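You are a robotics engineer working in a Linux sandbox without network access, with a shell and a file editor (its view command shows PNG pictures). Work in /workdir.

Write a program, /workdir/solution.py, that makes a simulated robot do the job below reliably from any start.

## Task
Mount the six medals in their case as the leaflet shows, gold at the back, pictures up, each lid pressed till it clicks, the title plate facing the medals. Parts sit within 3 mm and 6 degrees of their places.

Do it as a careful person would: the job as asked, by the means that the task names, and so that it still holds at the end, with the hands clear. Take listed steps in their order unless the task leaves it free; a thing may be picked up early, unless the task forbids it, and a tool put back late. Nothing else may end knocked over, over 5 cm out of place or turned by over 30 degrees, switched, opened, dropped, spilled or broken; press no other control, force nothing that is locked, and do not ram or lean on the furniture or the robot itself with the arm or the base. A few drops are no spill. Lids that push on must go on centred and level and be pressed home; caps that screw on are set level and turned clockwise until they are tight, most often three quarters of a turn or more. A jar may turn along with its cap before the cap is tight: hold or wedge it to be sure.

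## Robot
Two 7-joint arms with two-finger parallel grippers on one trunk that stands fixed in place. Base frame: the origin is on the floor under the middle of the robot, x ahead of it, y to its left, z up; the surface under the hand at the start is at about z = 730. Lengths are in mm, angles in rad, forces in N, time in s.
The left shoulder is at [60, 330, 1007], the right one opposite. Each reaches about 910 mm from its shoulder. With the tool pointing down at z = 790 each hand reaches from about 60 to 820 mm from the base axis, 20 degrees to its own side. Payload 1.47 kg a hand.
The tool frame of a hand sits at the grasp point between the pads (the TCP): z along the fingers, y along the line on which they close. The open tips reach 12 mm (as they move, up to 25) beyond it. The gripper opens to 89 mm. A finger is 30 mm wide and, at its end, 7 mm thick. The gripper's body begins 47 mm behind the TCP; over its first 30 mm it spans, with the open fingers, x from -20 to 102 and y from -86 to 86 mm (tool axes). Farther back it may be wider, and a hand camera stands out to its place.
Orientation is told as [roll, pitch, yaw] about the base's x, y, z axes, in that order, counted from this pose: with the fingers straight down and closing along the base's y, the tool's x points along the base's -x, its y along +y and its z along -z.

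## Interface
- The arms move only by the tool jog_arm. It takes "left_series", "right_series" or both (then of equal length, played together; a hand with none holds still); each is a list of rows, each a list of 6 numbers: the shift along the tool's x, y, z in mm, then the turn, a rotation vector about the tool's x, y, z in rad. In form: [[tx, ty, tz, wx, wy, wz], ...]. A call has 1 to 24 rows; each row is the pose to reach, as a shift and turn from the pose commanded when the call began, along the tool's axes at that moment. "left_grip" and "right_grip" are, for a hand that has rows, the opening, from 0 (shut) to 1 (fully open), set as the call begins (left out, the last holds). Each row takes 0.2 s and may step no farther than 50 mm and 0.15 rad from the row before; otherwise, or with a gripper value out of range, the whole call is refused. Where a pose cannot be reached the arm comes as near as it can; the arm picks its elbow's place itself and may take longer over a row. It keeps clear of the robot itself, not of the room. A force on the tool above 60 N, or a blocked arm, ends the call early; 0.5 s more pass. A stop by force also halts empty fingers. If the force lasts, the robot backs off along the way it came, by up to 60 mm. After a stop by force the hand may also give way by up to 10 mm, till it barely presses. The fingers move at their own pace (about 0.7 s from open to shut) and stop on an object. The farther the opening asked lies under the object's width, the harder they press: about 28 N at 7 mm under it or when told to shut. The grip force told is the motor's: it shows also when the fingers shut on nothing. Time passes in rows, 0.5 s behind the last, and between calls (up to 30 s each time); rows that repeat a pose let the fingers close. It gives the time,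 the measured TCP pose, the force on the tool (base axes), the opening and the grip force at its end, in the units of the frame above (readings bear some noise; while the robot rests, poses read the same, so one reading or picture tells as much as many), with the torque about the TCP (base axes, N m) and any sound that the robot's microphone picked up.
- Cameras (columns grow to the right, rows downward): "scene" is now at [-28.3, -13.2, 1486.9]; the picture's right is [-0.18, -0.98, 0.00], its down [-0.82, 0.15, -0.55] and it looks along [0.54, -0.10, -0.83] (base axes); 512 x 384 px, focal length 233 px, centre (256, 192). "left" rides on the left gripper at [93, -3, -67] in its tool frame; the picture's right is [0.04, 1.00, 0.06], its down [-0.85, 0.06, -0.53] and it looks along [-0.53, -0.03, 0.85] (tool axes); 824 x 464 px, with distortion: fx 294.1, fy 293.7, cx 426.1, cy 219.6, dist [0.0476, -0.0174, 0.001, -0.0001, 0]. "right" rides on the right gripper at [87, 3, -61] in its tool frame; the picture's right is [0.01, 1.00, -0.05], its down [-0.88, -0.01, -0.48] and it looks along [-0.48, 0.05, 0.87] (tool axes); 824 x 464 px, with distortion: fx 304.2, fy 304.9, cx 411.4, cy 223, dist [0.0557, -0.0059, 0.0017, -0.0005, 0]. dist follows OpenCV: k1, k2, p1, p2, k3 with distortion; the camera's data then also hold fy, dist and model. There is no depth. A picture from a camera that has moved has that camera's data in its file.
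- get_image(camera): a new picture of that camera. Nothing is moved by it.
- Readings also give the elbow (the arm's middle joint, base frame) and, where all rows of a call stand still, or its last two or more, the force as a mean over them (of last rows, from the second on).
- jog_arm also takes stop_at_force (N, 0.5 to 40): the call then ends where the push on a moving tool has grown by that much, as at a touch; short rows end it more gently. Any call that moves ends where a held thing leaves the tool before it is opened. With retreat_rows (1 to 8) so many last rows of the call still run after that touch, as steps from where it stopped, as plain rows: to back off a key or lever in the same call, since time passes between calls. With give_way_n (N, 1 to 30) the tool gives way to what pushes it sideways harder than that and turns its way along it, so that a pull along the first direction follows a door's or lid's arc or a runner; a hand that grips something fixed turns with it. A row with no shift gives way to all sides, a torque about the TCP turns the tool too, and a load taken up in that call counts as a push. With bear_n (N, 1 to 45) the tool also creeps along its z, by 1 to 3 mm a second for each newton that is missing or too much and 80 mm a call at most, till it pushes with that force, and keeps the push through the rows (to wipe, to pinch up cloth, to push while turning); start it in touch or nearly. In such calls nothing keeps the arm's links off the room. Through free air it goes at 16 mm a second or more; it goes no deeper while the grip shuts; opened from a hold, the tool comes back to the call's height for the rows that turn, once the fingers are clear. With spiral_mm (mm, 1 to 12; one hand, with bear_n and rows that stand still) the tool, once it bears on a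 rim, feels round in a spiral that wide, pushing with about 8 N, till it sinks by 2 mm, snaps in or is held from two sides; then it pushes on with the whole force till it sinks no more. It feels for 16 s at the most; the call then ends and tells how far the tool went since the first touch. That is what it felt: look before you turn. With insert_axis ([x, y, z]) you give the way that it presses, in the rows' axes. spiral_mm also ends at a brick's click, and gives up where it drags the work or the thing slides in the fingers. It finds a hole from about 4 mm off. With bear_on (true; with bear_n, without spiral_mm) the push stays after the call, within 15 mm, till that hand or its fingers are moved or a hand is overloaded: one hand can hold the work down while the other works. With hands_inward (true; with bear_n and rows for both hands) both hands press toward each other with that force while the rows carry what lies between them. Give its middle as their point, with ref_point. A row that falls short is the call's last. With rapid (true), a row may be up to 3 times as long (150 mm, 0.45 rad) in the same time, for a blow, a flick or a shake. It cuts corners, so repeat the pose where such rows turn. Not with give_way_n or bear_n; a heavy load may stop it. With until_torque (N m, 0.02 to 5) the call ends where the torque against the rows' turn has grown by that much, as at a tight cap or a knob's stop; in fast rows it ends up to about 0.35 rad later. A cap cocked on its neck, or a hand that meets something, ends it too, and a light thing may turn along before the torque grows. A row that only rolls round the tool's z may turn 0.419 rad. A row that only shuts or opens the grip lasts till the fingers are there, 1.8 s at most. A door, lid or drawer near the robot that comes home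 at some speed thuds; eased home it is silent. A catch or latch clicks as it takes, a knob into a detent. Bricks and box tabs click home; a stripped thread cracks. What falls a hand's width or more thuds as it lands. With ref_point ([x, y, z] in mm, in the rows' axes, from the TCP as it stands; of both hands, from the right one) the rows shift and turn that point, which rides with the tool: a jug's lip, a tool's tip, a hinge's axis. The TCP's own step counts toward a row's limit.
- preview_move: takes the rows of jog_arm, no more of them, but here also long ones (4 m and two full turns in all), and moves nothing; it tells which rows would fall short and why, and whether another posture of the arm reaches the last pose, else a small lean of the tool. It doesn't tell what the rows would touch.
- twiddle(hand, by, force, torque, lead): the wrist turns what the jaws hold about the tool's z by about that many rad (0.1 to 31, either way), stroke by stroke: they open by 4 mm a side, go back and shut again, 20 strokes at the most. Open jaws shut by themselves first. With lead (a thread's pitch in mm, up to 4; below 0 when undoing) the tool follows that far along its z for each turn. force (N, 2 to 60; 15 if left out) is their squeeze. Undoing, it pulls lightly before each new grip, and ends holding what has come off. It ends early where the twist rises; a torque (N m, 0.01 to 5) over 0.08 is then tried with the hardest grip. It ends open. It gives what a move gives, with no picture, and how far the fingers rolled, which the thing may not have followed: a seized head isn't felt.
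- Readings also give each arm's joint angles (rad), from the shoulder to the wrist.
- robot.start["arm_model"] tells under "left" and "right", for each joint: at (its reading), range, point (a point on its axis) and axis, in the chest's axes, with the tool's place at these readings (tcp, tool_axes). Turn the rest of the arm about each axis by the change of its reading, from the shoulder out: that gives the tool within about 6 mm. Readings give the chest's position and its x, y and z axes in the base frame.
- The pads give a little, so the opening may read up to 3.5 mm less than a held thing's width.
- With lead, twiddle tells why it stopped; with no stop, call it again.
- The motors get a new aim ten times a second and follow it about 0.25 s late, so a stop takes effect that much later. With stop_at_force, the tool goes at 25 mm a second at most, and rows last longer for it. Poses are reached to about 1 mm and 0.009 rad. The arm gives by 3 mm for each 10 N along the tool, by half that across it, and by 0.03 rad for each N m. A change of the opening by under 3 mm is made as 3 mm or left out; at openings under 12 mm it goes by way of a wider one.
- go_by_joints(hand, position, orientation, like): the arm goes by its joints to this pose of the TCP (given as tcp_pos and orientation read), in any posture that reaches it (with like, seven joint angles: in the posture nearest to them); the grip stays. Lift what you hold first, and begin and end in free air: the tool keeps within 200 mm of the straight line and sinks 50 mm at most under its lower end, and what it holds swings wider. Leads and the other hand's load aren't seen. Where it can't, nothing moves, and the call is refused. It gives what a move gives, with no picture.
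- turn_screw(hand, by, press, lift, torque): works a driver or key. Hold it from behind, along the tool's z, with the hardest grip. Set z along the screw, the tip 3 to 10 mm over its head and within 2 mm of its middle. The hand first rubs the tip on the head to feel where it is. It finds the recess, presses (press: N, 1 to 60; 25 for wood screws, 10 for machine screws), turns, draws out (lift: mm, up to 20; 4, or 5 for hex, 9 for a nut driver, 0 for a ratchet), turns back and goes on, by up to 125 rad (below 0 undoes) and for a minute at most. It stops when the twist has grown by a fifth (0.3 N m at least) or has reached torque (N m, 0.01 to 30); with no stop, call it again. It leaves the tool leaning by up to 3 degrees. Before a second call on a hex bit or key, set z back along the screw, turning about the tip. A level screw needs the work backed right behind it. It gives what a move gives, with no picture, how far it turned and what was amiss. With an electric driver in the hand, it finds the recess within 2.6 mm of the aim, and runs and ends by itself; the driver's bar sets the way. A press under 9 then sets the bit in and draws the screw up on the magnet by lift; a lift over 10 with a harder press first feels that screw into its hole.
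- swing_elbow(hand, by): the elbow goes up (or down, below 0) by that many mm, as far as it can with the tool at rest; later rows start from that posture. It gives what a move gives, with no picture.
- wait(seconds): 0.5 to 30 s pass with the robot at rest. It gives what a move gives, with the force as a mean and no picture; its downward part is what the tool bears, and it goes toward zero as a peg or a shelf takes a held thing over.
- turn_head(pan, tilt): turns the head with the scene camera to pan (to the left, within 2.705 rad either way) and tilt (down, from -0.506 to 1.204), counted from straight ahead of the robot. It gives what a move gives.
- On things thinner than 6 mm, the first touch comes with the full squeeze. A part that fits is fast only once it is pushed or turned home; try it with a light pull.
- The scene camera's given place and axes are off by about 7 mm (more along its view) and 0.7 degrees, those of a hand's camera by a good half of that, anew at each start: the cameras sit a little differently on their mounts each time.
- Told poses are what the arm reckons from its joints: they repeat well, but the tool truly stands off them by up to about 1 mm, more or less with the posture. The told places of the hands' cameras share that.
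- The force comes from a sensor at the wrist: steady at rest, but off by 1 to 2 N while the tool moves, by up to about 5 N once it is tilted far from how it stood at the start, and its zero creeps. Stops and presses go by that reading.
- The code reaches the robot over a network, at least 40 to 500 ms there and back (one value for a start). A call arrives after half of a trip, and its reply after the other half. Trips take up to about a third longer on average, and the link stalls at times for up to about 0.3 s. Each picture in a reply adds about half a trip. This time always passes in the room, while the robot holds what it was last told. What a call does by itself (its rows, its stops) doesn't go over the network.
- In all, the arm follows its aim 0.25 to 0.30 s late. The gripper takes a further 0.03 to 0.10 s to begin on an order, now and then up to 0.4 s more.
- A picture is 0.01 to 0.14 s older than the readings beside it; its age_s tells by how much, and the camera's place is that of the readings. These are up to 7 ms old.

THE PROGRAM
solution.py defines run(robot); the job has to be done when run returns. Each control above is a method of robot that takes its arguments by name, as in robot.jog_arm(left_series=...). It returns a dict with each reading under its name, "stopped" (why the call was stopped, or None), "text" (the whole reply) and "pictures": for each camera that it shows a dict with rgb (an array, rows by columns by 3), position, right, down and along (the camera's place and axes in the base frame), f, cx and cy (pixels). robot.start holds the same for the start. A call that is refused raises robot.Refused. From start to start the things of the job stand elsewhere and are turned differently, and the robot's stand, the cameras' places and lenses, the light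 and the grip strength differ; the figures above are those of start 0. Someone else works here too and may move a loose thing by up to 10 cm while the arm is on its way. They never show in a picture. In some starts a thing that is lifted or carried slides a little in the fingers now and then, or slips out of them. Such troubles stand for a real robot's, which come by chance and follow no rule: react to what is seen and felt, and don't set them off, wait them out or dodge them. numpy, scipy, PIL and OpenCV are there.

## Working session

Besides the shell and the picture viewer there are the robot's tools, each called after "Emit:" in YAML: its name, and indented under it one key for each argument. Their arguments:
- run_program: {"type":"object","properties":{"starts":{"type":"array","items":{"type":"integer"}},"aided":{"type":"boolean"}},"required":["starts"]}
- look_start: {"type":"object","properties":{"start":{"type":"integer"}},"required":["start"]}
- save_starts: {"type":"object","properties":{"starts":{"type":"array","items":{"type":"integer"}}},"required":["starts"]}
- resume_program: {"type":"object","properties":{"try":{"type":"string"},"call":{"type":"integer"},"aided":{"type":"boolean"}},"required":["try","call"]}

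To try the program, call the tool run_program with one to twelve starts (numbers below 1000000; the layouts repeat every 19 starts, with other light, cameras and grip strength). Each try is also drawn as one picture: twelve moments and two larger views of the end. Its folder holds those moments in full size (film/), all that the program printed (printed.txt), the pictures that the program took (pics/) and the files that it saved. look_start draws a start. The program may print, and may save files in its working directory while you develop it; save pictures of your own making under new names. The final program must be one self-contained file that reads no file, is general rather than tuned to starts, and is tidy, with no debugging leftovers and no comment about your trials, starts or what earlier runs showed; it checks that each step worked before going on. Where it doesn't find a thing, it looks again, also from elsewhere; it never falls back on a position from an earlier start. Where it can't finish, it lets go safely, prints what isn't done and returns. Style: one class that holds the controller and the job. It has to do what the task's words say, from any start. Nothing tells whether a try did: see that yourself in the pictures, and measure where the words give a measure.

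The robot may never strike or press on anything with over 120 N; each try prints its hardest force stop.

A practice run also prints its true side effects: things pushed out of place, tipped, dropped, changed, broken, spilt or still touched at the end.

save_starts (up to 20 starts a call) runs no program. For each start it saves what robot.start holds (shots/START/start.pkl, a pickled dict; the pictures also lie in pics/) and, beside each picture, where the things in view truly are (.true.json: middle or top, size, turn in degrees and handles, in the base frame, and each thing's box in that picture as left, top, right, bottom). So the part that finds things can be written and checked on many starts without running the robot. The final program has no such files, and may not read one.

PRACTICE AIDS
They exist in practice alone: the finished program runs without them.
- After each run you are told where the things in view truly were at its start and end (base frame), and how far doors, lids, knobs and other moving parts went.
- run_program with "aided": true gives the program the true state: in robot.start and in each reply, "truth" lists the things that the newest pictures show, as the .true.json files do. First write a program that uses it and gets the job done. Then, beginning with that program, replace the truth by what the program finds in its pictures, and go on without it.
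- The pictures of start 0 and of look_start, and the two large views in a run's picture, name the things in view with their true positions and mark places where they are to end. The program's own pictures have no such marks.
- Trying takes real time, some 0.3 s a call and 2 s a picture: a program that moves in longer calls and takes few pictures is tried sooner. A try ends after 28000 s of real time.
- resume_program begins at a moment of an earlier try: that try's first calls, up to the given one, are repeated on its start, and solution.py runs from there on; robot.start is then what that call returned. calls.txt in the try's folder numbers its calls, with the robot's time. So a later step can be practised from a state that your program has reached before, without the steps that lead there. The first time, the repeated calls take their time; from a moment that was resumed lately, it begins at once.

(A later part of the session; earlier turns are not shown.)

```bash
cd /workdir/dev && cat p1_vision.py | sed -n 400,760p
```

```text
# ---------------------------------------------------------------- the case

def case_frame(values):
    """Origin and scaled axes from x, y, z, yaw, scale and two slants."""
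    return values[:3], turned([*values[5:7], 0.0]) @ about_z(values[3]) * values[4]


def on_case(values, x, y, z=0.0):
    origin, axes = case_frame(values)
    return origin + axes @ [x, y, z]


def hole_centre(case, hole, height=0.0):
    return on_case(case, HOLE_X[hole[0]], HOLE_Y[hole[1]], height)


def outside(values, low, high, points):
    """How far points lie outside a rectangle that is given in the case's frame."""
    local = ((points - values[:3]) @ about_z(values[3]))[..., :2]
    return np.maximum(local - np.multiply(high, values[4]), np.multiply(low, values[4]) - local).max(-1)


def case_model(filled, with_walls):
    """The edges of the case's blue top; `filled` names holes that hold a capsule."""
    radial, tangent = ring(48)
    pieces = [(*rectangle(CASE_HALF, 4.0), "border")]
    for metal, size in HOLES:
        rim = [HOLE_X[metal], HOLE_Y[size], 0.0] + HOLE_RADIUS[size] * radial
        pieces.append((rim, tangent, -radial, "filled" if (metal, size) in filled else "empty"))
    points, tangents, outward = (np.vstack([piece[i] for piece in pieces]) for i in range(3))
    role = np.concatenate([[piece[3]] * len(piece[0]) for piece in pieces])
    border, empty = role == "border", role == "empty"
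    behind_block = (points[:, 0] > SLOT[0]) & (abs(points[:, 1]) < BLOCK_HALF_LENGTH + 12)

    def model(values, view):
        origin, axes = case_frame(values)
        placed, out = points @ axes.T + origin, outward @ axes.T
        facing = (unit(view.eye - placed) * out).sum(1)
        placed[(border | with_walls) & (facing > 0)] -= HOLE_DEPTH * axes[:, 2]
        return placed, tangents @ axes.T, out, (border | empty | (facing < -0.3)) & ~behind_block
    return model


def fit_case(view, start, spread, filled=(), reaches=(8, 4)):
    """Fits first to where the blue ends, then to the holes' sharper rims."""
    rough = fit(case_model(filled, True), [view], start, spread, [("case", reach) for reach in reaches])
    return fit(case_model(filled, False), [view], rough.values, spread, [(None, 2), (None, 1.5)])


def hand_eye(views, sightings, top=None):
    """The camera's error and the case's pose and scale that make all sightings agree."""
    marks = box((-60, -80, 0), (60, 80, 0))[::2]

    def marks_of(case):
        origin, axes = case_frame(case)
        return origin + marks @ axes.T

    def misfit(values):
        error, case = values[:6], values[6:]
        rows = [error / [30, 30, 30, 0.1, 0.1, 0.1], [2 * (case[4] - 1), 5 * (case[2] - (top or case[2]))]]
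        for view, seen in zip(views, sightings):
            true = corrected(view, error)
            rays = (marks_of(seen) - view.eye) @ view.axes.T @ true.axes
            rows.append((true.eye + rays * case[4] / seen[4] - marks_of(case)).ravel())
        return np.concatenate(rows)

    best = least_squares(misfit, np.r_[np.zeros(6), sightings[-1]], x_scale="jac", loss="soft_l1", f_scale=0.3)
    return best.x[:6], best.x[6:], best.fun.std()


def search_case(view, near, half, scales):
    """Finds the blue top with its six holes on the level plane through `near`."""
    step = 2.5
    grid = level_grid(np.array(near, float), half, step)
    valid = in_sight(view, grid)
    blue = sample(layer(view, "case"), project(view, grid))
    if valid.sum() < 3000:
        return None
    low, high = np.percentile(blue[valid], 25), np.sort(blue[valid])[-1500]
    evidence = (np.clip((blue - low) / max(high - low, 10.0) * 4 - 2.2, -1, 1) * valid).astype(np.float32)
    patch = level_grid(np.zeros(3), (150, 165), step)
    best = (0.3, None)
    for scale, yaw in product(scales, np.arange(-0.5, 0.51, 0.04)):
        local = (patch @ about_z(yaw))[..., :2] / scale
        beyond = (abs(local) - CASE_HALF).max(-1)
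        shape = np.where(beyond < 0, 1.0, -1.0) * (beyond < 15)
        for metal, size in HOLES:
            shape[np.linalg.norm(local - [HOLE_X[metal], HOLE_Y[size]], axis=-1) < HOLE_RADIUS[size]] = -1
        match = cv2.filter2D(evidence, -1, shape.astype(np.float32), borderType=cv2.BORDER_CONSTANT)
        score = match.max() / abs(shape).sum()
        if score > best[0]:
            best = (score, np.r_[grid[np.unravel_index(match.argmax(), match.shape)], yaw, scale, 0, 0])
    return best[1]


# ------------------------------------------------------------- round parts

def radius_of(kind, size):
    return (MEDAL_RADIUS if kind in METALS else CAPSULE_RADIUS)[size]


def part_axes(values):
    """A part's axes from its x, y, z, two slants and turn."""
    return turned([*values[3:5], 0.0]) @ about_z(values[5])


def disc_model(kind, size, scale, floor):
    """The outline and the inner rim of a capsule or a lid, as far as they lie over `floor`."""
    r, h = CAPSULE_RADIUS[size], HEIGHT[kind]
    if kind == "capsule":
        profile = [(0, 0), (r - 0.9, 0), (r, 1.5), (r, SHOULDER_HEIGHT), (r - 3.25, h), (r - 4.65, h), (r - 4.65, 8)]
        polarity, always = [1, 1, 1, 1, -1], [0, 0, 1, 0, 0]
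    else:
        profile = [(0, 0), (r - 0.05, 0), (r - 0.05, h - 0.4), (r - 0.5, h), (r - 4.85, h), (r - 4.85, h - 0.6), (r, h - 0.6)]
        polarity, always = [1, 1, 1, -1, -1], [0] * 5
    profile = (np.array(profile) - [0, h / 2]) * scale
    faces = unit(np.diff(profile, axis=0)[:, ::-1] * [1, -1])
    radial, tangent = ring(64)
    points, before, after = (np.vstack([a * radial + b * UP for a, b in rows])
                             for rows in (profile[1:-1], faces[:-1], faces[1:]))
    tangents, outward = np.tile(tangent, (5, 1)), np.vstack([sign * radial for sign in polarity])

    def model(values, view):
        axes = part_axes(values)
        to_eye = (view.eye - values[:3]) @ axes - points
        first, second = (to_eye * before).sum(1) > 0, (to_eye * after).sum(1) > 0
        visible = (first != second) | (second & (np.repeat(always, 64) > 0))
        placed = points @ axes.T + values[:3]
        return placed, tangents @ axes.T, outward @ axes.T, visible & (placed[:, 2] > floor)
    return model


def find_discs(view, origin, half, scale):
    """Lists the round things on the level plane through `origin`."""
    grid = level_grid(origin, half, 1.0)
    pixels = project(view, grid)
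    valid = cv2.erode(sample(view.free, pixels, cv2.INTER_NEAREST), np.ones((3, 3))) > 0
    valid &= unit(view.eye - grid)[..., 2] > 0.5
    colour = np.log(cv2.GaussianBlur(sample(view.rgb, pixels), (0, 0), 0.8) + 15)
    across, down = (cv2.Sobel(colour, -1, *order, scale=1 / 8) for order in ((1, 0), (0, 1)))
    energy = (across ** 2 + down ** 2).sum(-1) + 0.035 ** 2
    double = [((across ** 2 - down ** 2).sum(-1) / energy * valid).astype(np.float32),
              (2 * (across * down).sum(-1) / energy * valid).astype(np.float32)]
    radii = np.arange(11.0, 30.0) * scale
    row, column = np.mgrid[-33:34, -33:34]
    angle, rounds = 2 * np.arctan2(row, column), []
    for radius in radii:
        band = np.exp(-0.5 * ((np.hypot(row, column) - radius) / 0.7) ** 2)
        rounds.append(sum(cv2.filter2D(part, -1, band * wave(angle) / band.sum())
                          for part, wave in zip(double, (np.cos, np.sin))))
    rounds = np.array(rounds)
    best = rounds.max(0)
    peaks = np.argwhere((best == maximum_filter(best, 15)) & (best > 0.5) & valid)
    discs = []
    for i, j in sorted(peaks, key=lambda peak: -best[tuple(peak)]):
        around = rounds[:, max(i - 2, 0):i + 3, max(j - 2, 0):j + 3].max((1, 2))
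        radius = radii[around > 0.8 * best[i, j]].max()
        if all(np.linalg.norm(grid[i, j] - d.centre) > 0.8 * max(radius, d.radius) for d in discs):
            discs.append(SimpleNamespace(centre=grid[i, j].copy(), radius=radius, score=best[i, j], view=view))
    return discs


def fit_medal(views, size, scale, start, spread):
    """Fits a medal's x, y, z, two slants and turn to the picture on its face.

    The result's `score` is the correlation with that picture.
    """
    rows = [line.ljust(90)[30 * size:30 * size + 28] for line in PICTURES.splitlines()]
    tones = np.array([[TONES.find(sign) for sign in row] for row in rows])
    x, y = (13.5 - np.argwhere(tones >= 0).T) * 1.6 / 28
    shading = np.linalg.qr(np.array([x ** i * y ** j for i in range(4) for j in range(4 - i)]).T)[0]
    face = (np.c_[x, y, 0 * x] * MEDAL_RADIUS[size] + UP * HEIGHT["gold"] / 2) * scale

    def detail(values):
        return unit(values - values @ shading @ shading.T)

    def seen(view, points):
        return detail(sample(layer(view, "light"), project(view, points)))

    def misfit(at):
        points = face @ part_axes(at).T + at[:3]
        return np.concatenate([seen(view, points) - picture for view in views]) * 20

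    picture = detail(tones[tones >= 0])
    start, spread = np.r_[start[:5], 0.0], np.r_[spread, 1.0]
    turns = np.radians(np.arange(-180, 180, 5))
    faces = np.array([face @ part_axes([*start[:5], turn]).T for turn in turns]) + start[:3]
    shifts = level_grid(np.zeros(3), (3, 3), 1).reshape(-1, 3) * MEDAL_RADIUS[size] * 0.07
    scores = np.array([seen(views[0], faces + shift) @ picture for shift in shifts])
    shift, turn = np.unravel_index(scores.argmax(), scores.shape)
    start[5] = turns[turn]
    values = start + np.r_[shifts[shift], 0, 0, 0]
    ray = np.r_[unit(views[0].eye - values[:3]), 0, 0, 0]
    values = min((values + ray * depth for depth in np.linspace(-2.5, 2.5, 31) * spread[2]),
                 key=lambda at: np.linalg.norm(misfit(at)))
    nudges = np.diag([0.15, 0.15, 0.15, 0.02, 0.02, 0.02])
    for _ in range(10):
        slopes = np.array([(misfit(values + n) - misfit(values - n)) / (2 * n.sum()) for n in nudges])
        values = values - np.linalg.solve(slopes @ slopes.T + np.diag(spread ** -2),
                                          slopes @ misfit(values) + (values - start) / spread ** 2)
    return SimpleNamespace(values=values, score=1 - (misfit(values) ** 2).sum() / (800 * len(views)))


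def fit_part(views, kind, size, scale, start, spread, reaches=(8, 4), floor=0.0):
    if kind in METALS:
        return fit_medal(views, size, scale, start, spread)
    stages = [(kind, reach) for reach in (*reaches, 2)] + [(None, 1.5)]
    return fit(disc_model(kind, size, scale, floor), views, [*start[:5], 0], [*spread, 0], stages)


def colour_at(view, centre, radius):
    """The logarithm of a circle's colour, set against the mat's to take out the light."""
    green = layer(view, "mat")[::6, ::6]
    mat = view.rgb[::6, ::6][green >= np.percentile(green, 92)]
    circle = sample(view.rgb, project(view, centre + radius * ring(40)[0]))
    return np.log((np.median(circle, axis=0) + 4) / (np.median(mat, axis=0) + 4))


def identify(views, disc, scale):
    """Tells which part a round thing is and how it lies, or None."""
    _, green, blue = colour_at(views[0], disc.centre, 0.6 * disc.radius)
    kinds = ("capsule", "lid", "gold" if green - blue > 0.17 else "silver")
    options, depth = [], 8.0 if len(views) > 1 else 2.0
    for slant in (np.zeros(2), *(0.35 * ring(6)[0][:, :2])):
        for kind, size in product(kinds, range(3)):
            radius = radius_of(kind, size) * scale
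            if abs(radius + 1 - disc.radius) > 5:
                continue
            start = [*disc.centre, *slant]
            if kind not in METALS:
                start = fit_part(views, kind, size, scale, start, [8, 8, depth, 0.02, 0.02], (16, 10, 6)).values
            found = fit_part(views, kind, size, scale, start, [8, 8, depth, 0.3, 0.3], (6, 4, 3))
            tone = colour_at(views[0], found.values[:3] + HEIGHT[kind] / 2 * UP, radius - 3.3)[1]
            log("   option", kind, size, found.values, found.score, tone, green - blue)  #dbg
            if {"capsule": tone > 0.15, "lid": tone < -0.3}.get(kind, found.score > 0.5):
                options.append(SimpleNamespace(kind=kind, size=size, radius=radius, centre=found.values[:3],
                                               slant=found.values[3:5], turn=found.values[5], score=found.score))
                options[-1].tone, options[-1].yellow = tone, green - blue  #dbg
        if any(part.score > 0.72 for part in options):
            break
    return max(options, key=lambda part: part.score + 0.3 * (part.kind in METALS and part.score > 0.62), default=None)


def bare_spots(view, ground, half, room):
    """Points of the mat that have so much bare mat all round them."""
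    grid = level_grid(ground, half, 3.0)
    valid = in_sight(view, grid)
    green = sample(cv2.GaussianBlur(layer(view, "mat"), (0, 0), 1.5), project(view, grid))
    bare = valid & (green > np.percentile(green[valid], 75) - 18)
    return grid[::4, ::4][cv2.distanceTransform(np.pad(bare, 1).astype(np.uint8), cv2.DIST_L2, 5)[1:-1:4, 1:-1:4] > room / 3]


# --------------------------------------------------------- the title plate

def plate_model(scale, floor):
    """The plate's outline over `floor`; its x runs through it and its y along it."""
    rows = []
    for along in range(3):
        length = PLATE_HALF[along] - 1
        for signs, t in product(product((1, -1), repeat=2), np.linspace(-length, length, int(length / 2) + 5)):
            first, second = np.delete(np.eye(3), along, 0) * np.array(signs)[:, None]
            rows.append(((first + second) * PLATE_HALF + t * np.eye(3)[along], np.eye(3)[along], first, second))
    points, tangents, first, second = np.array(rows).transpose(1, 0, 2)

    def model(values, view):
        axes = part_axes(values)
        to_eye = (view.eye - values[:3]) @ axes - points * scale
        visible = (to_eye * first).sum(1) * (to_eye * second).sum(1) < 0
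        placed = points @ axes.T * scale + values[:3]
        return placed, tangents @ axes.T, (first + second) @ axes.T, visible & (placed[:, 2] > floor)
    return model


def fit_plate(views, scale, start, spread, reaches=(8, 4), floor=0.0):
    stages = [("plate", reach) for reach in (*reaches, 2)] + [(None, 1.5)]
    return fit(plate_model(scale, floor), views, start, spread, stages)


def search_plate(views, ground, board):
    """Finds a brass-coloured sheet that stands on its edge on the mat near the point `ground`."""
    grid, scale = level_grid(ground, (150, 200), 1.5), board[4]
    on_mat = outside(board, *MAT_OUTLINE, grid) < -3

    def brass(height):
        points = grid + height * scale * UP
        seen = np.array([in_sight(view, points) for view in views])
        colour = np.array([sample(layer(view, "plate"), project(view, points)) for view in views])
        plain = np.array([np.percentile(c[s], 25) if s.any() else 0 for c, s in zip(colour, seen)])
        votes = np.clip((colour - plain[:, None, None] - 25) / 30, 0, 1)
        return np.where(seen, votes, 1).min(0) * (seen.sum(0) > 1)

    evidence = (brass(18) + brass(24) + brass(30)) / 3 - brass(46) / 2
    patch, best = level_grid(np.zeros(3), (63, 63), 1.5), (0.3, None)
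    for turn in np.radians(np.arange(-90, 90, 2)):
        x, y, _ = (patch @ about_z(turn) / scale).transpose(2, 0, 1)
        strips = [(abs(x - at) < PLATE_HALF[0]) & (abs(y) < PLATE_HALF[1]) for at in (0, 9, -9)]
        middle, *sides = (cv2.filter2D(evidence, -1, strip / strip.sum()) for strip in strips)
        match = (middle - np.maximum(*sides).clip(0)) * on_mat
        if match.max() > best[0]:
            foot = grid[np.unravel_index(match.argmax(), match.shape)]
            best = (match.max(), np.r_[foot + PLATE_HALF[2] * scale * UP, 0.0, 0.0, turn])
    log("   plate search", best)  #dbg
    return best[1]


def lettering(view, values, scale):
    """How much more detail the middle of the plate's face shows than the margin above it."""
    axes = part_axes(values) * scale
    middle = values[:3] + np.sign((view.eye - values[:3]) @ axes[:, 0]) * PLATE_HALF[0] * axes[:, 0]

    def detail(height):
        band = plane_grid(middle + height * axes[:, 2], axes[:, 2], axes[:, 1], (2.5, 38), 0.5)
        light = sample(layer(view, "light"), project(view, band))
        return np.percentile(abs(gaussian_filter1d(light, 1.2) - gaussian_filter1d(light, 8)), 70)

    log("   lettering", detail(0.0) * 100, detail(7.0) * 100)  #dbg
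    return detail(0.0) - detail(7.0)


def plate_pose(hand, held, foot, turn, lean=0.0):
    """The pose that sets the held plate's foot on a point, its top leaning toward its lettered side."""
    axes = about_z(turn) @ turned([0.0, lean, 0.0]) @ held.axes.T
    return unwound(hand, pose_for(foot, held.centre - held.axes[:, 2] * held.height / 2, *tool_angles(axes)))
```

```bash
cd /workdir/dev && sed -n 1,430p p2_job.py
```

```text
# ----------------------------------------------------------------- the job

class MedalMounter:
    """Drives the arms, one at a time, and does the job. A step that fails raises RuntimeError."""

    def __init__(self, robot):
        self.robot = robot
        self.readings = robot.start
        self.troubles = (RuntimeError, ValueError, IndexError, robot.Refused)
        self.hands = [SimpleNamespace(name=name, side=side, shoulder=SHOULDER * [1, side, 1],
                                      mounts=[], error=None, case_top=None) for name, side in SIDE.items()]
        self.hand = self.hands[0]  # the hand at work; the other one is parked
        self.aim = self.pose
        self.parked = False
        self.held = None
        self.clicked = False
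        self.mishaps = 0
        self.case = None
        self.board = None  # the case's frame as first seen, which is the mat's too
        self.loose = []
        self.obstacles = []  # each x, y, z and radius
        self.stacks = {hole: [] for hole in HOLES}
        self.closed = set()
        self.plate = None
        self.plate_mounted = False

    @property
    def pose(self):
        angles = self.readings[self.hand.name + "_orientation"][::-1]
        return unwound(self.hand, np.r_[self.readings[self.hand.name + "_tcp_pos"], angles])

    @property
    def opening(self):
        return self.readings[self.hand.name + "_grip_width"]

    @property
    def tips(self):
        return tip_height(self.pose, self.opening)

    @property
    def scale(self):
        return self.case[4]

    @property
    def mat(self):
        return self.case[2] - CASE_HEIGHT * self.scale

    # Moving and sensing.

    def jog(self, *goals, step=48.0, rest=2, opening=None, **options):
        """Moves through the poses; tells whether the hand got to the last one."""
        path, name = path_through([self.aim, *goals], step), self.hand.name
        path = path[1:] + path[-1:] * rest
        if opening is not None:
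            options[name + "_grip"] = float(np.clip(opening / FULL_OPENING, 0, 1))
        for first in range(0, len(path), 24):
            axes, poses = axes_of(self.aim), path[first:first + 24]
            options[name + "_series"] = [
                np.r_[(pose - self.aim)[:3] @ axes, Rotation.from_matrix(axes.T @ axes_of(pose)).as_rotvec()].tolist()
                for pose in poses]
            self.readings = self.robot.jog_arm(**options)
            self.clicked |= any(sound in str(self.readings.get("heard")) for sound in ("click", "snap"))
            self.aim, self.parked = poses[-1], False
            if self.readings["stopped"] or "out of reach" in self.readings["text"] or "bear_n" in options:
                self.aim = self.pose
                return False
        return True

    def move(self, *goals, **options):
        if not self.jog(*goals, **options):
            raise RuntimeError(self.readings["stopped"] or "a pose was out of reach")

    def grip(self, opening):
        self.jog(rest=4, opening=opening)

    def holds(self, width):
        squeeze = self.readings[self.hand.name + "_gripper_force"]
        return squeeze > 5 and max(width - 4.5, 1) < self.opening < width + 2

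    def push(self, depth, force):
        """Feels straight down by `depth` at most; tells whether it met something."""
        self.jog(lifted(self.aim, -depth), step=1.0, stop_at_force=force)
        return bool(self.readings["stopped"])

    def land(self, goal, depth, force=3.0):
        """Comes down gently to a pose, and by `depth` beyond it; tells whether it met something."""
        if not self.jog(lifted(goal, 4.0), step=4.0, stop_at_force=5.0):
            return bool(self.readings["stopped"])
        self.aim = shifted(self.aim, (self.pose - self.aim)[:3] / 2)
        self.jog(lifted(goal, 3.0), lifted(goal, -depth), step=1.0, stop_at_force=force)
        return bool(self.readings["stopped"])

    def travel(self, goal, height=50.0, via=(), **options):
        """Goes to a pose, over the points `via`, with the finger tips at least `height` over the mat."""
        goal = unwound(self.hand, goal)
        way = [self.aim, *(np.r_[point[:2], goal[2:]] for point in via), goal]
        way = [lifted(pose, max(self.mat + height - tip_height(pose, 40.0), 0)) for pose in way]
        way = path_through([self.aim, *way, goal], 30.0 if self.held else 44.0)
        self.move(*(drawn_in(self.hand, pose) for pose in way[1:-1]), goal, **options)

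    def raise_elbow(self):
        if self.readings[self.hand.name + "_elbow"][2] < SHOULDER[2] + 70:
            self.readings = self.robot.swing_elbow(hand=self.hand.name, by=90.0)
            self.aim = self.pose

    def park(self):
        """Takes the hand out of the other one's way and puts its elbow up."""
        if self.parked:
            return
        hand, across = self.hand, 380.0
        if self.case is not None:
            across = max(across, hand.side * self.case[1] + 320)
            clear = np.r_[min(self.aim[0], self.case[0] - 60), self.aim[1], self.mat + 260, self.aim[3], 0, 0]
            with suppress(RuntimeError):
                self.travel(drawn_in(hand, clear), 90.0, rest=0)
        self.readings = self.robot.go_by_joints(hand=hand.name, position=[400.0, hand.side * across, 1040.0],
                                                orientation=[0.0, 0.0, hand.side * 0.6], like=ELBOW_UP)
        self.aim, self.parked = self.pose, True

    def use(self, hand):
        if hand is not self.hand:
            self.park()
            self.hand = hand
            self.aim = self.pose
            self.case[2] = hand.case_top or self.case[2]

    def use_nearer_hand(self, point):
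        self.use(self.nearer_hand(point))
        self.raise_elbow()

    def nearer_hand(self, point):
        return min(self.hands, key=lambda hand: apart(point, hand.shoulder) - 40 * (hand is self.hand))

    def look(self):
        """A view from the hand's camera, with the fingers masked. It also tells the pose best."""
        hand = self.hand
        view = make_view(self.robot.get_image(camera=hand.name)["pictures"][hand.name])
        if hand.error is None:
            hand.mounts.append(np.r_[[view.eye - self.pose[:3]], view.axes] @ axes_of(self.pose))
        mount = np.mean(hand.mounts, axis=0)
        axes = view.axes.T @ mount[1:]
        self.aim = view.pose = unwound(hand, np.r_[view.eye - axes @ mount[0], tool_angles(axes)])
        if hand.error is not None:
            view = corrected(view, hand.error)
        view = without(view, *(from_tool(view.pose, solid) for solid in finger_solids(self.opening)))
        keep(self, view)  #dbg
        return view

    def look_from(self, pose, **options):
        pose[3] += self.hand.side * max(WRIST_RANGE[0] - wrist_turn(self.hand, pose), 0)
        self.travel(drawn_in(self.hand, pose), rest=3, **options)
        return self.look()

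    def look_at(self, target, distance, yaw=0.0, pitch=0.0, opening=FULL_OPENING):
        """Points the camera at the target from that far, turned inward by `yaw`, and looks."""
        mount = np.mean(self.hand.mounts, axis=0)
        pose = pose_for(target, mount[0] + distance * mount[3], self.hand.side * yaw, pitch)
        return self.look_from(pose, opening=opening)

    # Finding the case and the parts.

    def spot_case(self):
        """Takes the hands aside and finds the case roughly with the head's camera."""
        for self.hand in self.hands:
            self.look()
            self.parked = False
            self.park()
        for pan, tilt in ((0.0, 0.95), (0.5, 0.95), (-0.5, 0.95), (0.0, 0.7)):
            self.readings = self.robot.turn_head(pan=pan, tilt=tilt)
            view = make_view(self.robot.get_image(camera="scene")["pictures"]["scene"])
            self.case = search_case(view, [600.0, 0.0, 760.0], (350, 500), [0.95, 1.0, 1.05])
            if self.case is not None:
                self.board = self.case.copy()
                return True
        raise RuntimeError("the case was not found")

    def calibrate(self, hand):
        """Measures the camera's error, the set's scale and the heights, on the case."""
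        self.use(hand)
        change = 0.12 * (self.mishaps % 3)
        view = self.look_at(self.case[:3], 320.0, 2 * change, opening=70.0)
        rough = search_case(view, self.case[:3], (240, 280), np.arange(0.85, 1.16, 0.05))
        if rough is None:
            raise RuntimeError("the hand's camera did not find the case")
        case = np.r_[view.eye + (rough[:3] - view.eye) / rough[4], rough[3], 1.0, 0.0, 0.0]
        views, sightings = [], []

        def sighted(view, top=None):
            found = fit_case(view, case, [15, 15, 15, 0.05, 0, 0.02, 0.02], reaches=(24, 16, 8, 4))
            log("  sighting", found.values, found.score)  #dbg
            if found.score > 0.6:
                views.append(view)
                sightings.append(found.values)
            elif top is None:
                raise RuntimeError("the case was not where it had been")
            return hand_eye(views, sightings, top)

        case = sighted(view)[1]
        for yaw, pitch in ((0.0, -0.3), (0.8, 0.0), (1.6, 0.0), (2.3, 0.2), (1.2, 0.25)):
            target = case[:3] + [-25.0, hand.side * 20.0, 0.0]
            case = sighted(self.look_at(target, 195.0, yaw * (1 - change), pitch + change / 2, opening=70.0))[1]
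        poses = [pose_for(on_case(case, x, HOLE_Y[1] + hand.side * 76.0), hold_point(70.0, 0.0, 0.0), case[3])
                 for x in (-12.0, -40.0, -70.0)]
        pose = drawn_in(hand, min(poses, key=lambda pose: max(overreach(hand, pose), 0)))
        self.travel(lifted(pose, 14.0))
        if not self.push(28.0, 3.0):
            raise RuntimeError("the fingers did not find the case's top")
        view = self.look()
        self.move(drawn_in(hand, lifted(self.aim, 40.0)), rest=0)
        error, case, misfit = sighted(view, view.pose[2] - tip_length(self.opening))
        log("calibrated", hand.name, error, case, misfit, "head", self.board[:4] - case[:4])  #dbg
        if misfit > 0.6:
            raise RuntimeError("the views of the case do not agree")
        hand.error, hand.case_top, self.case = error, case[2], np.r_[case[:5], 0.0, 0.0]
        if apart(self.case, self.board) < 45:
            self.board = self.case.copy()
        return True

    def find_case(self):
        view = self.look_at(self.case[:3], 280.0, 0.4 * (self.mishaps % 3))
        rough = search_case(view, self.case[:3], (240, 280), [self.scale])
        self.measure_case(view, self.case if rough is None else rough)

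    def measure_case(self, view, start):
        filled = [hole for hole in HOLES if self.stacks[hole]]
        found = fit_case(view, start, [5, 5, 0.5, 0.03, 0, 0.002, 0.002], filled, (12, 8, 4))
        log("  case", found.values - self.case, found.score)  #dbg
        if found.score < 0.55:
            raise RuntimeError("the case was no longer where it had been")
        self.case[[0, 1, 3]] = found.values[[0, 1, 3]]
        return found.values

    def on_mat(self, x, y, height=0.0):
        return np.r_[on_case(self.board, x, y)[:2], self.mat + height * self.scale]

    def beside_case(self, points):
        return outside(self.case, -CASE_HALF, CASE_HALF, points)

    def beyond_mat(self, points):
        return outside(self.board, *MAT_OUTLINE, points)

    def discs_in(self, view, near, half):
        """The round things that a view shows on the mat and on the case."""
        return [disc for height, on_top in ((self.mat + 8, False), (self.case[2] + 6, True))
                for disc in find_discs(view, np.r_[near[:2], height], half, self.scale)
                if (self.beside_case(disc.centre) < 0) == on_top and self.beyond_mat(disc.centre) < 120]

    def note(self, discs):
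        """Adds those of the round things to the loose parts that are neither known nor mounted."""
        for disc in sorted(discs, key=lambda d: -d.score * unit(d.view.eye - d.centre)[2]):
            if any(apart(part.centre, disc.centre) < 18 for part in self.loose):
                continue
            part = identify([disc.view], disc, self.scale)
            log(" disc", disc.centre, disc.radius, disc.score, part and (part.kind, part.size, part.score), self.beside_case(disc.centre))  #dbg
            unlikely = self.beyond_mat(disc.centre) > 25 or self.beside_case(disc.centre) < 0
            if part and part.score > (0.72 if unlikely else 0.55) and not self.is_of_case(part):
                part.tried = []
                self.loose.append(part)

    def is_of_case(self, part):
        """Tells whether what looks like a part is a hole, or what is mounted in one."""
        hole = min(HOLES, key=lambda hole: apart(hole_centre(self.case, hole), part.centre))
        return (apart(hole_centre(self.case, hole), part.centre) < 7
                and (part.kind == "lid" or part.kind in self.stacks[hole] or len(self.stacks[hole]) > 1))

    def survey(self, hand):
        """Lists the loose parts on this hand's side anew, from other places after each mishap."""
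        self.use(hand)
        shift, discs = (0.0, 50.0, -50.0, 25.0, -25.0)[self.mishaps % 5], []
        for x, y in ((-130, 110), (-110, 320), (50, 320), (60, 150)):
            target = self.on_mat(x + shift / 2, hand.side * (y + shift), 8.0)
            discs += self.discs_in(self.look_at(target, 300.0, abs(shift) / 80, 0.15 * (x < 0)), target, (170, 190))
        self.loose = [part for part in self.loose if hand.side * (part.centre[1] - self.case[1]) < 0]
        self.note(discs)
        return True

    def note_obstacles(self):
        self.obstacles = [(*self.on_mat(x, y), 9.0) for x, y in PEDESTALS + RAILS]
        with suppress(RuntimeError):
            self.find_plate()
            self.obstacles += [(*self.plate[:3] + part_axes(self.plate)[:, 1] * along, 7.0) for along in range(-48, 49, 6)]
        return True

    def inspect(self, part):
        """Looks closely at a part from two places, and notes what it is and how it lies."""
        self.use_nearer_hand(part.centre)
        hand, views = self.hand, []
        inward = np.array([10.0, 55.0 * np.sign(self.case[1] - part.centre[1]), 0.0])
        care = {"stop_at_force": 6.0} if self.beyond_mat(part.centre) > 25 else {}
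        for point, height in ((part.centre + inward, 90.0), (part.centre, 50.0)):
            yaw = max(hand.side * bearing(hand, point) + WRIST_RANGE[0] + 0.05, 0.35 * (self.mishaps % 3))
            pose = leaning(hand, np.r_[point[:2], self.mat + height], 60.0, hand.side * yaw)
            views.insert(0, self.look_from(pose, opening=75.0, **care))
        discs = self.discs_in(views[0], part.centre, (70, 70))
        found = identify(views, next((disc for disc in discs if apart(disc.centre, part.centre) < 25), part), self.scale)
        log("inspect", part.kind, part.size, part.centre, "->", found)  #dbg
        if not found or found.score < 0.55 or self.is_of_case(found):
            part.kind = None
            raise RuntimeError("a part was not where it had been seen")
        vars(part).update(vars(found))
        self.forget(part)
        self.loose.append(part)

    def forget(self, part):
        self.loose = [other for other in self.loose if apart(other.centre, part.centre) > 18]

    # Planning a grip.

    def support_of(self, part):
        """The height of the ground beside a level part and of the part over it; None if it lies askew."""
        options = [(self.mat, 0.0)]
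        if self.beside_case(part.centre) < 0:
            options = [(self.case[2], 0.0)]
        elif self.beyond_mat(part.centre) > 0:
            options.append((self.mat - MAT_THICKNESS * self.scale, 0.0))
        elif part.kind in METALS:
            options.append((self.mat, PEDESTAL_HEIGHT * self.scale))
        underside = part.centre[2] - HEIGHT[part.kind] * self.scale / 2
        level = np.linalg.norm(part.slant) < 0.12
        return next((option for option in options if level and abs(sum(option) - underside) < 3.5), None)

    def gap(self, points, part):
        """How near each point comes to the obstacles and to the other parts."""
        things = [(*other.centre, other.radius) for other in self.loose if other.kind and other is not part]
        things += self.obstacles
        if self.beside_case(part.centre) < 0:
            things += [(*hole_centre(self.case, hole), HOLE_RADIUS[hole[1]] - 4) for hole in HOLES if self.stacks[hole]]
        things = np.array(things)
        return (apart(points[..., None, :], things) - things[:, 3]).min(-1)

    def finger_room(self, part, yaw):
        outline = np.array([(x, side * (part.radius + y), 0.0) for side in (1, -1) for x, y in (
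            (-16, 5), (0, 5), (16, 5), (-16, 13), (16, 13), (-10, 20), (0, 20), (10, 20))])
        outline = part.centre + outline @ about_z(yaw).T
        room = self.gap(outline, part).min()
        return min(room, self.beside_case(outline).min() - 2) if self.beside_case(part.centre) > 0 else room

    def overhang(self, pose):
        """How far the gripper's body stands out behind or beside the mat, or hangs too low."""
        body = from_tool(pose, np.array([(0, 75, -60), (0, -75, -60), (115, 20, -55), (115, -20, -55), (-40, 0, -150)]))
        beyond = outside(self.board, *(MAT_OUTLINE + [[-300, -40], [15, 40]]), body).max()
        return max(beyond, 3 * (self.mat + 38 - body[:, 2].min()), 0)

    def grips(self, hand, part, pitch, offset):
        """Lists the poses for taking a part that is to lie level when the hand leans by `pitch`."""
        normal = UP if self.support_of(part) else turned([*part.slant, 0.0])[:, 2]
        underside = part.centre - normal * HEIGHT[part.kind] * self.scale / 2
        for turn in np.arange(WRIST_RANGE[0] + 0.03, WRIST_RANGE[1], 0.08):
            yaw = bearing(hand, part.centre) + hand.side * turn
            ahead, across, up = normal @ about_z(yaw)
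            pose = pose_for(underside, offset, yaw, pitch + np.arctan2(ahead, up))
            if abs(across) < 0.1 and pose[4] > -0.5 and reaches(hand, pose):
                risk = (max(6 - self.finger_room(part, yaw), 0) ** 2 / 8 + (self.overhang(pose) / 25) ** 2
                        + 20 * abs(across) + sum(2 * np.cos(yaw - tried) ** 8 for tried in part.tried))
                yield SimpleNamespace(hand=hand, pose=pose, offset=offset, pitch=pitch, risk=risk,
                                      cost=risk + 8 * (pitch ** 2 + pose[4] ** 2) + 4 * abs(pitch))

    def plans(self, part, target, pitches, protrusion, yaw_range):
        """Lists the ways for one hand to bring a part's underside to the target, a medal upright."""
        yaws = self.case[3] + np.array([0, 0.15, -0.15, 0.3, -0.3, 0.5, -0.5, 0.7, -0.7])
        for hand, pitch in product(self.hands, pitches):
            offset = hold_point(2 * part.radius, pitch, protrusion)

            def can_put(yaw):
                return (abs(wrapped(yaw - self.case[3])) <= yaw_range
                        and reaches(hand, unwound(hand, pose_for(target, offset, yaw, pitch))))

            free_yaw = next(filter(can_put, yaws), None)
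            for plan in self.grips(hand, part, pitch, offset) if free_yaw is not None else ():
                plan.yaw = wrapped(plan.pose[3] + self.case[3] - part.turn) if part.kind in METALS else free_yaw
                if can_put(plan.yaw):
                    plan.end = pose_for(target, offset, plan.yaw, pitch)
                    plan.cost += (0.3 * abs(plan.pose[3] - plan.yaw) + abs(plan.yaw - self.case[3])
                                  + 0.5 * (hand is not self.hand) + max(-hand.side * part.centre[1], 0) / 100)
                    yield plan

    def plan_to_hole(self, part):
        support = self.support_of(part)
        if not support:
            return None
        most = {"capsule": 0.17, "lid": 0.33}.get(part.kind, 0.33 if support[1] else 0.01)
        plans = [SimpleNamespace(**vars(plan), hole=hole) for hole in self.holes_for(part)
                 for plan in self.plans(part, self.mouth(part.kind, hole), -np.arange(0, most, 0.08),
                                        PROTRUSION[part.kind], 0.71)]
        return min(plans, key=lambda plan: plan.cost, default=None)

    def plan_to_mat(self, part, spots):
        """Plans to set a part down on a spot from which a hand can take it on to its hole."""
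        takers = [hand for hand, hole in product(self.hands, self.holes_for(part))
                  if leaning(hand, hole_centre(self.case, hole, 10.0), 40.0, self.case[3])[4] > -0.13] or self.hands

        def cost(spot):
            reach = min(overreach(hand, np.r_[spot + 25 * UP, 0, 0, 0]) for hand in takers)
            return apart(spot, part.centre) + apart(spot, self.on_mat(-80.0, 0.0)) + 20 * max(reach + 10, 0)

        for spot in sorted(spots, key=cost)[::len(spots) // 20 + 1][:8]:
            plans = self.plans(part, spot, np.arange(-6, 6) * 0.08, min(PROTRUSION[part.kind], -1.0), np.pi)
            plan = min(plans, key=lambda plan: plan.cost, default=None)
            if plan:
                return SimpleNamespace(**vars(plan), hole=None)
        return None

    def free_spots(self, part):
        """Places to set a part down on: for a medal the empty pedestals, else bare mat."""
        if part.kind in METALS:
            others = [other for other in self.loose if other.kind and other is not part]
            tops = [self.on_mat(x, y, PEDESTAL_HEIGHT) for x, y in PEDESTALS]
            return [top for top in tops if self.beside_case(top) > part.radius + 20
                    and all(apart(top, other.centre) > part.radius + other.radius + 16 for other in others)]
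        ground = self.on_mat(-50.0, self.hand.side * 200.0)
        spots = bare_spots(self.look_at(ground, 330.0, 0.0, 0.15), ground, (200, 300), part.radius + 8)
        room = np.minimum(self.gap(spots, part), self.beside_case(spots))
        return spots[room > min(part.radius + 24, room.max() - 4)]

    def plan(self, part):
        """Plans to take a part to its hole or, if it lies askew, crowded or too far, to a better place."""
        direct = self.plan_to_hole(part)
        if direct and direct.risk < 3:
            return direct
        staged = self.plan_to_mat(part, self.free_spots(part))
        if not (direct or staged):
            part.tried.append(0.0)
            raise RuntimeError("no way was found to take a part")
        return direct if not staged or (direct and direct.risk < staged.risk + 2) else staged

    # Taking and placing round parts.

    def pick(self, part, plan):
```

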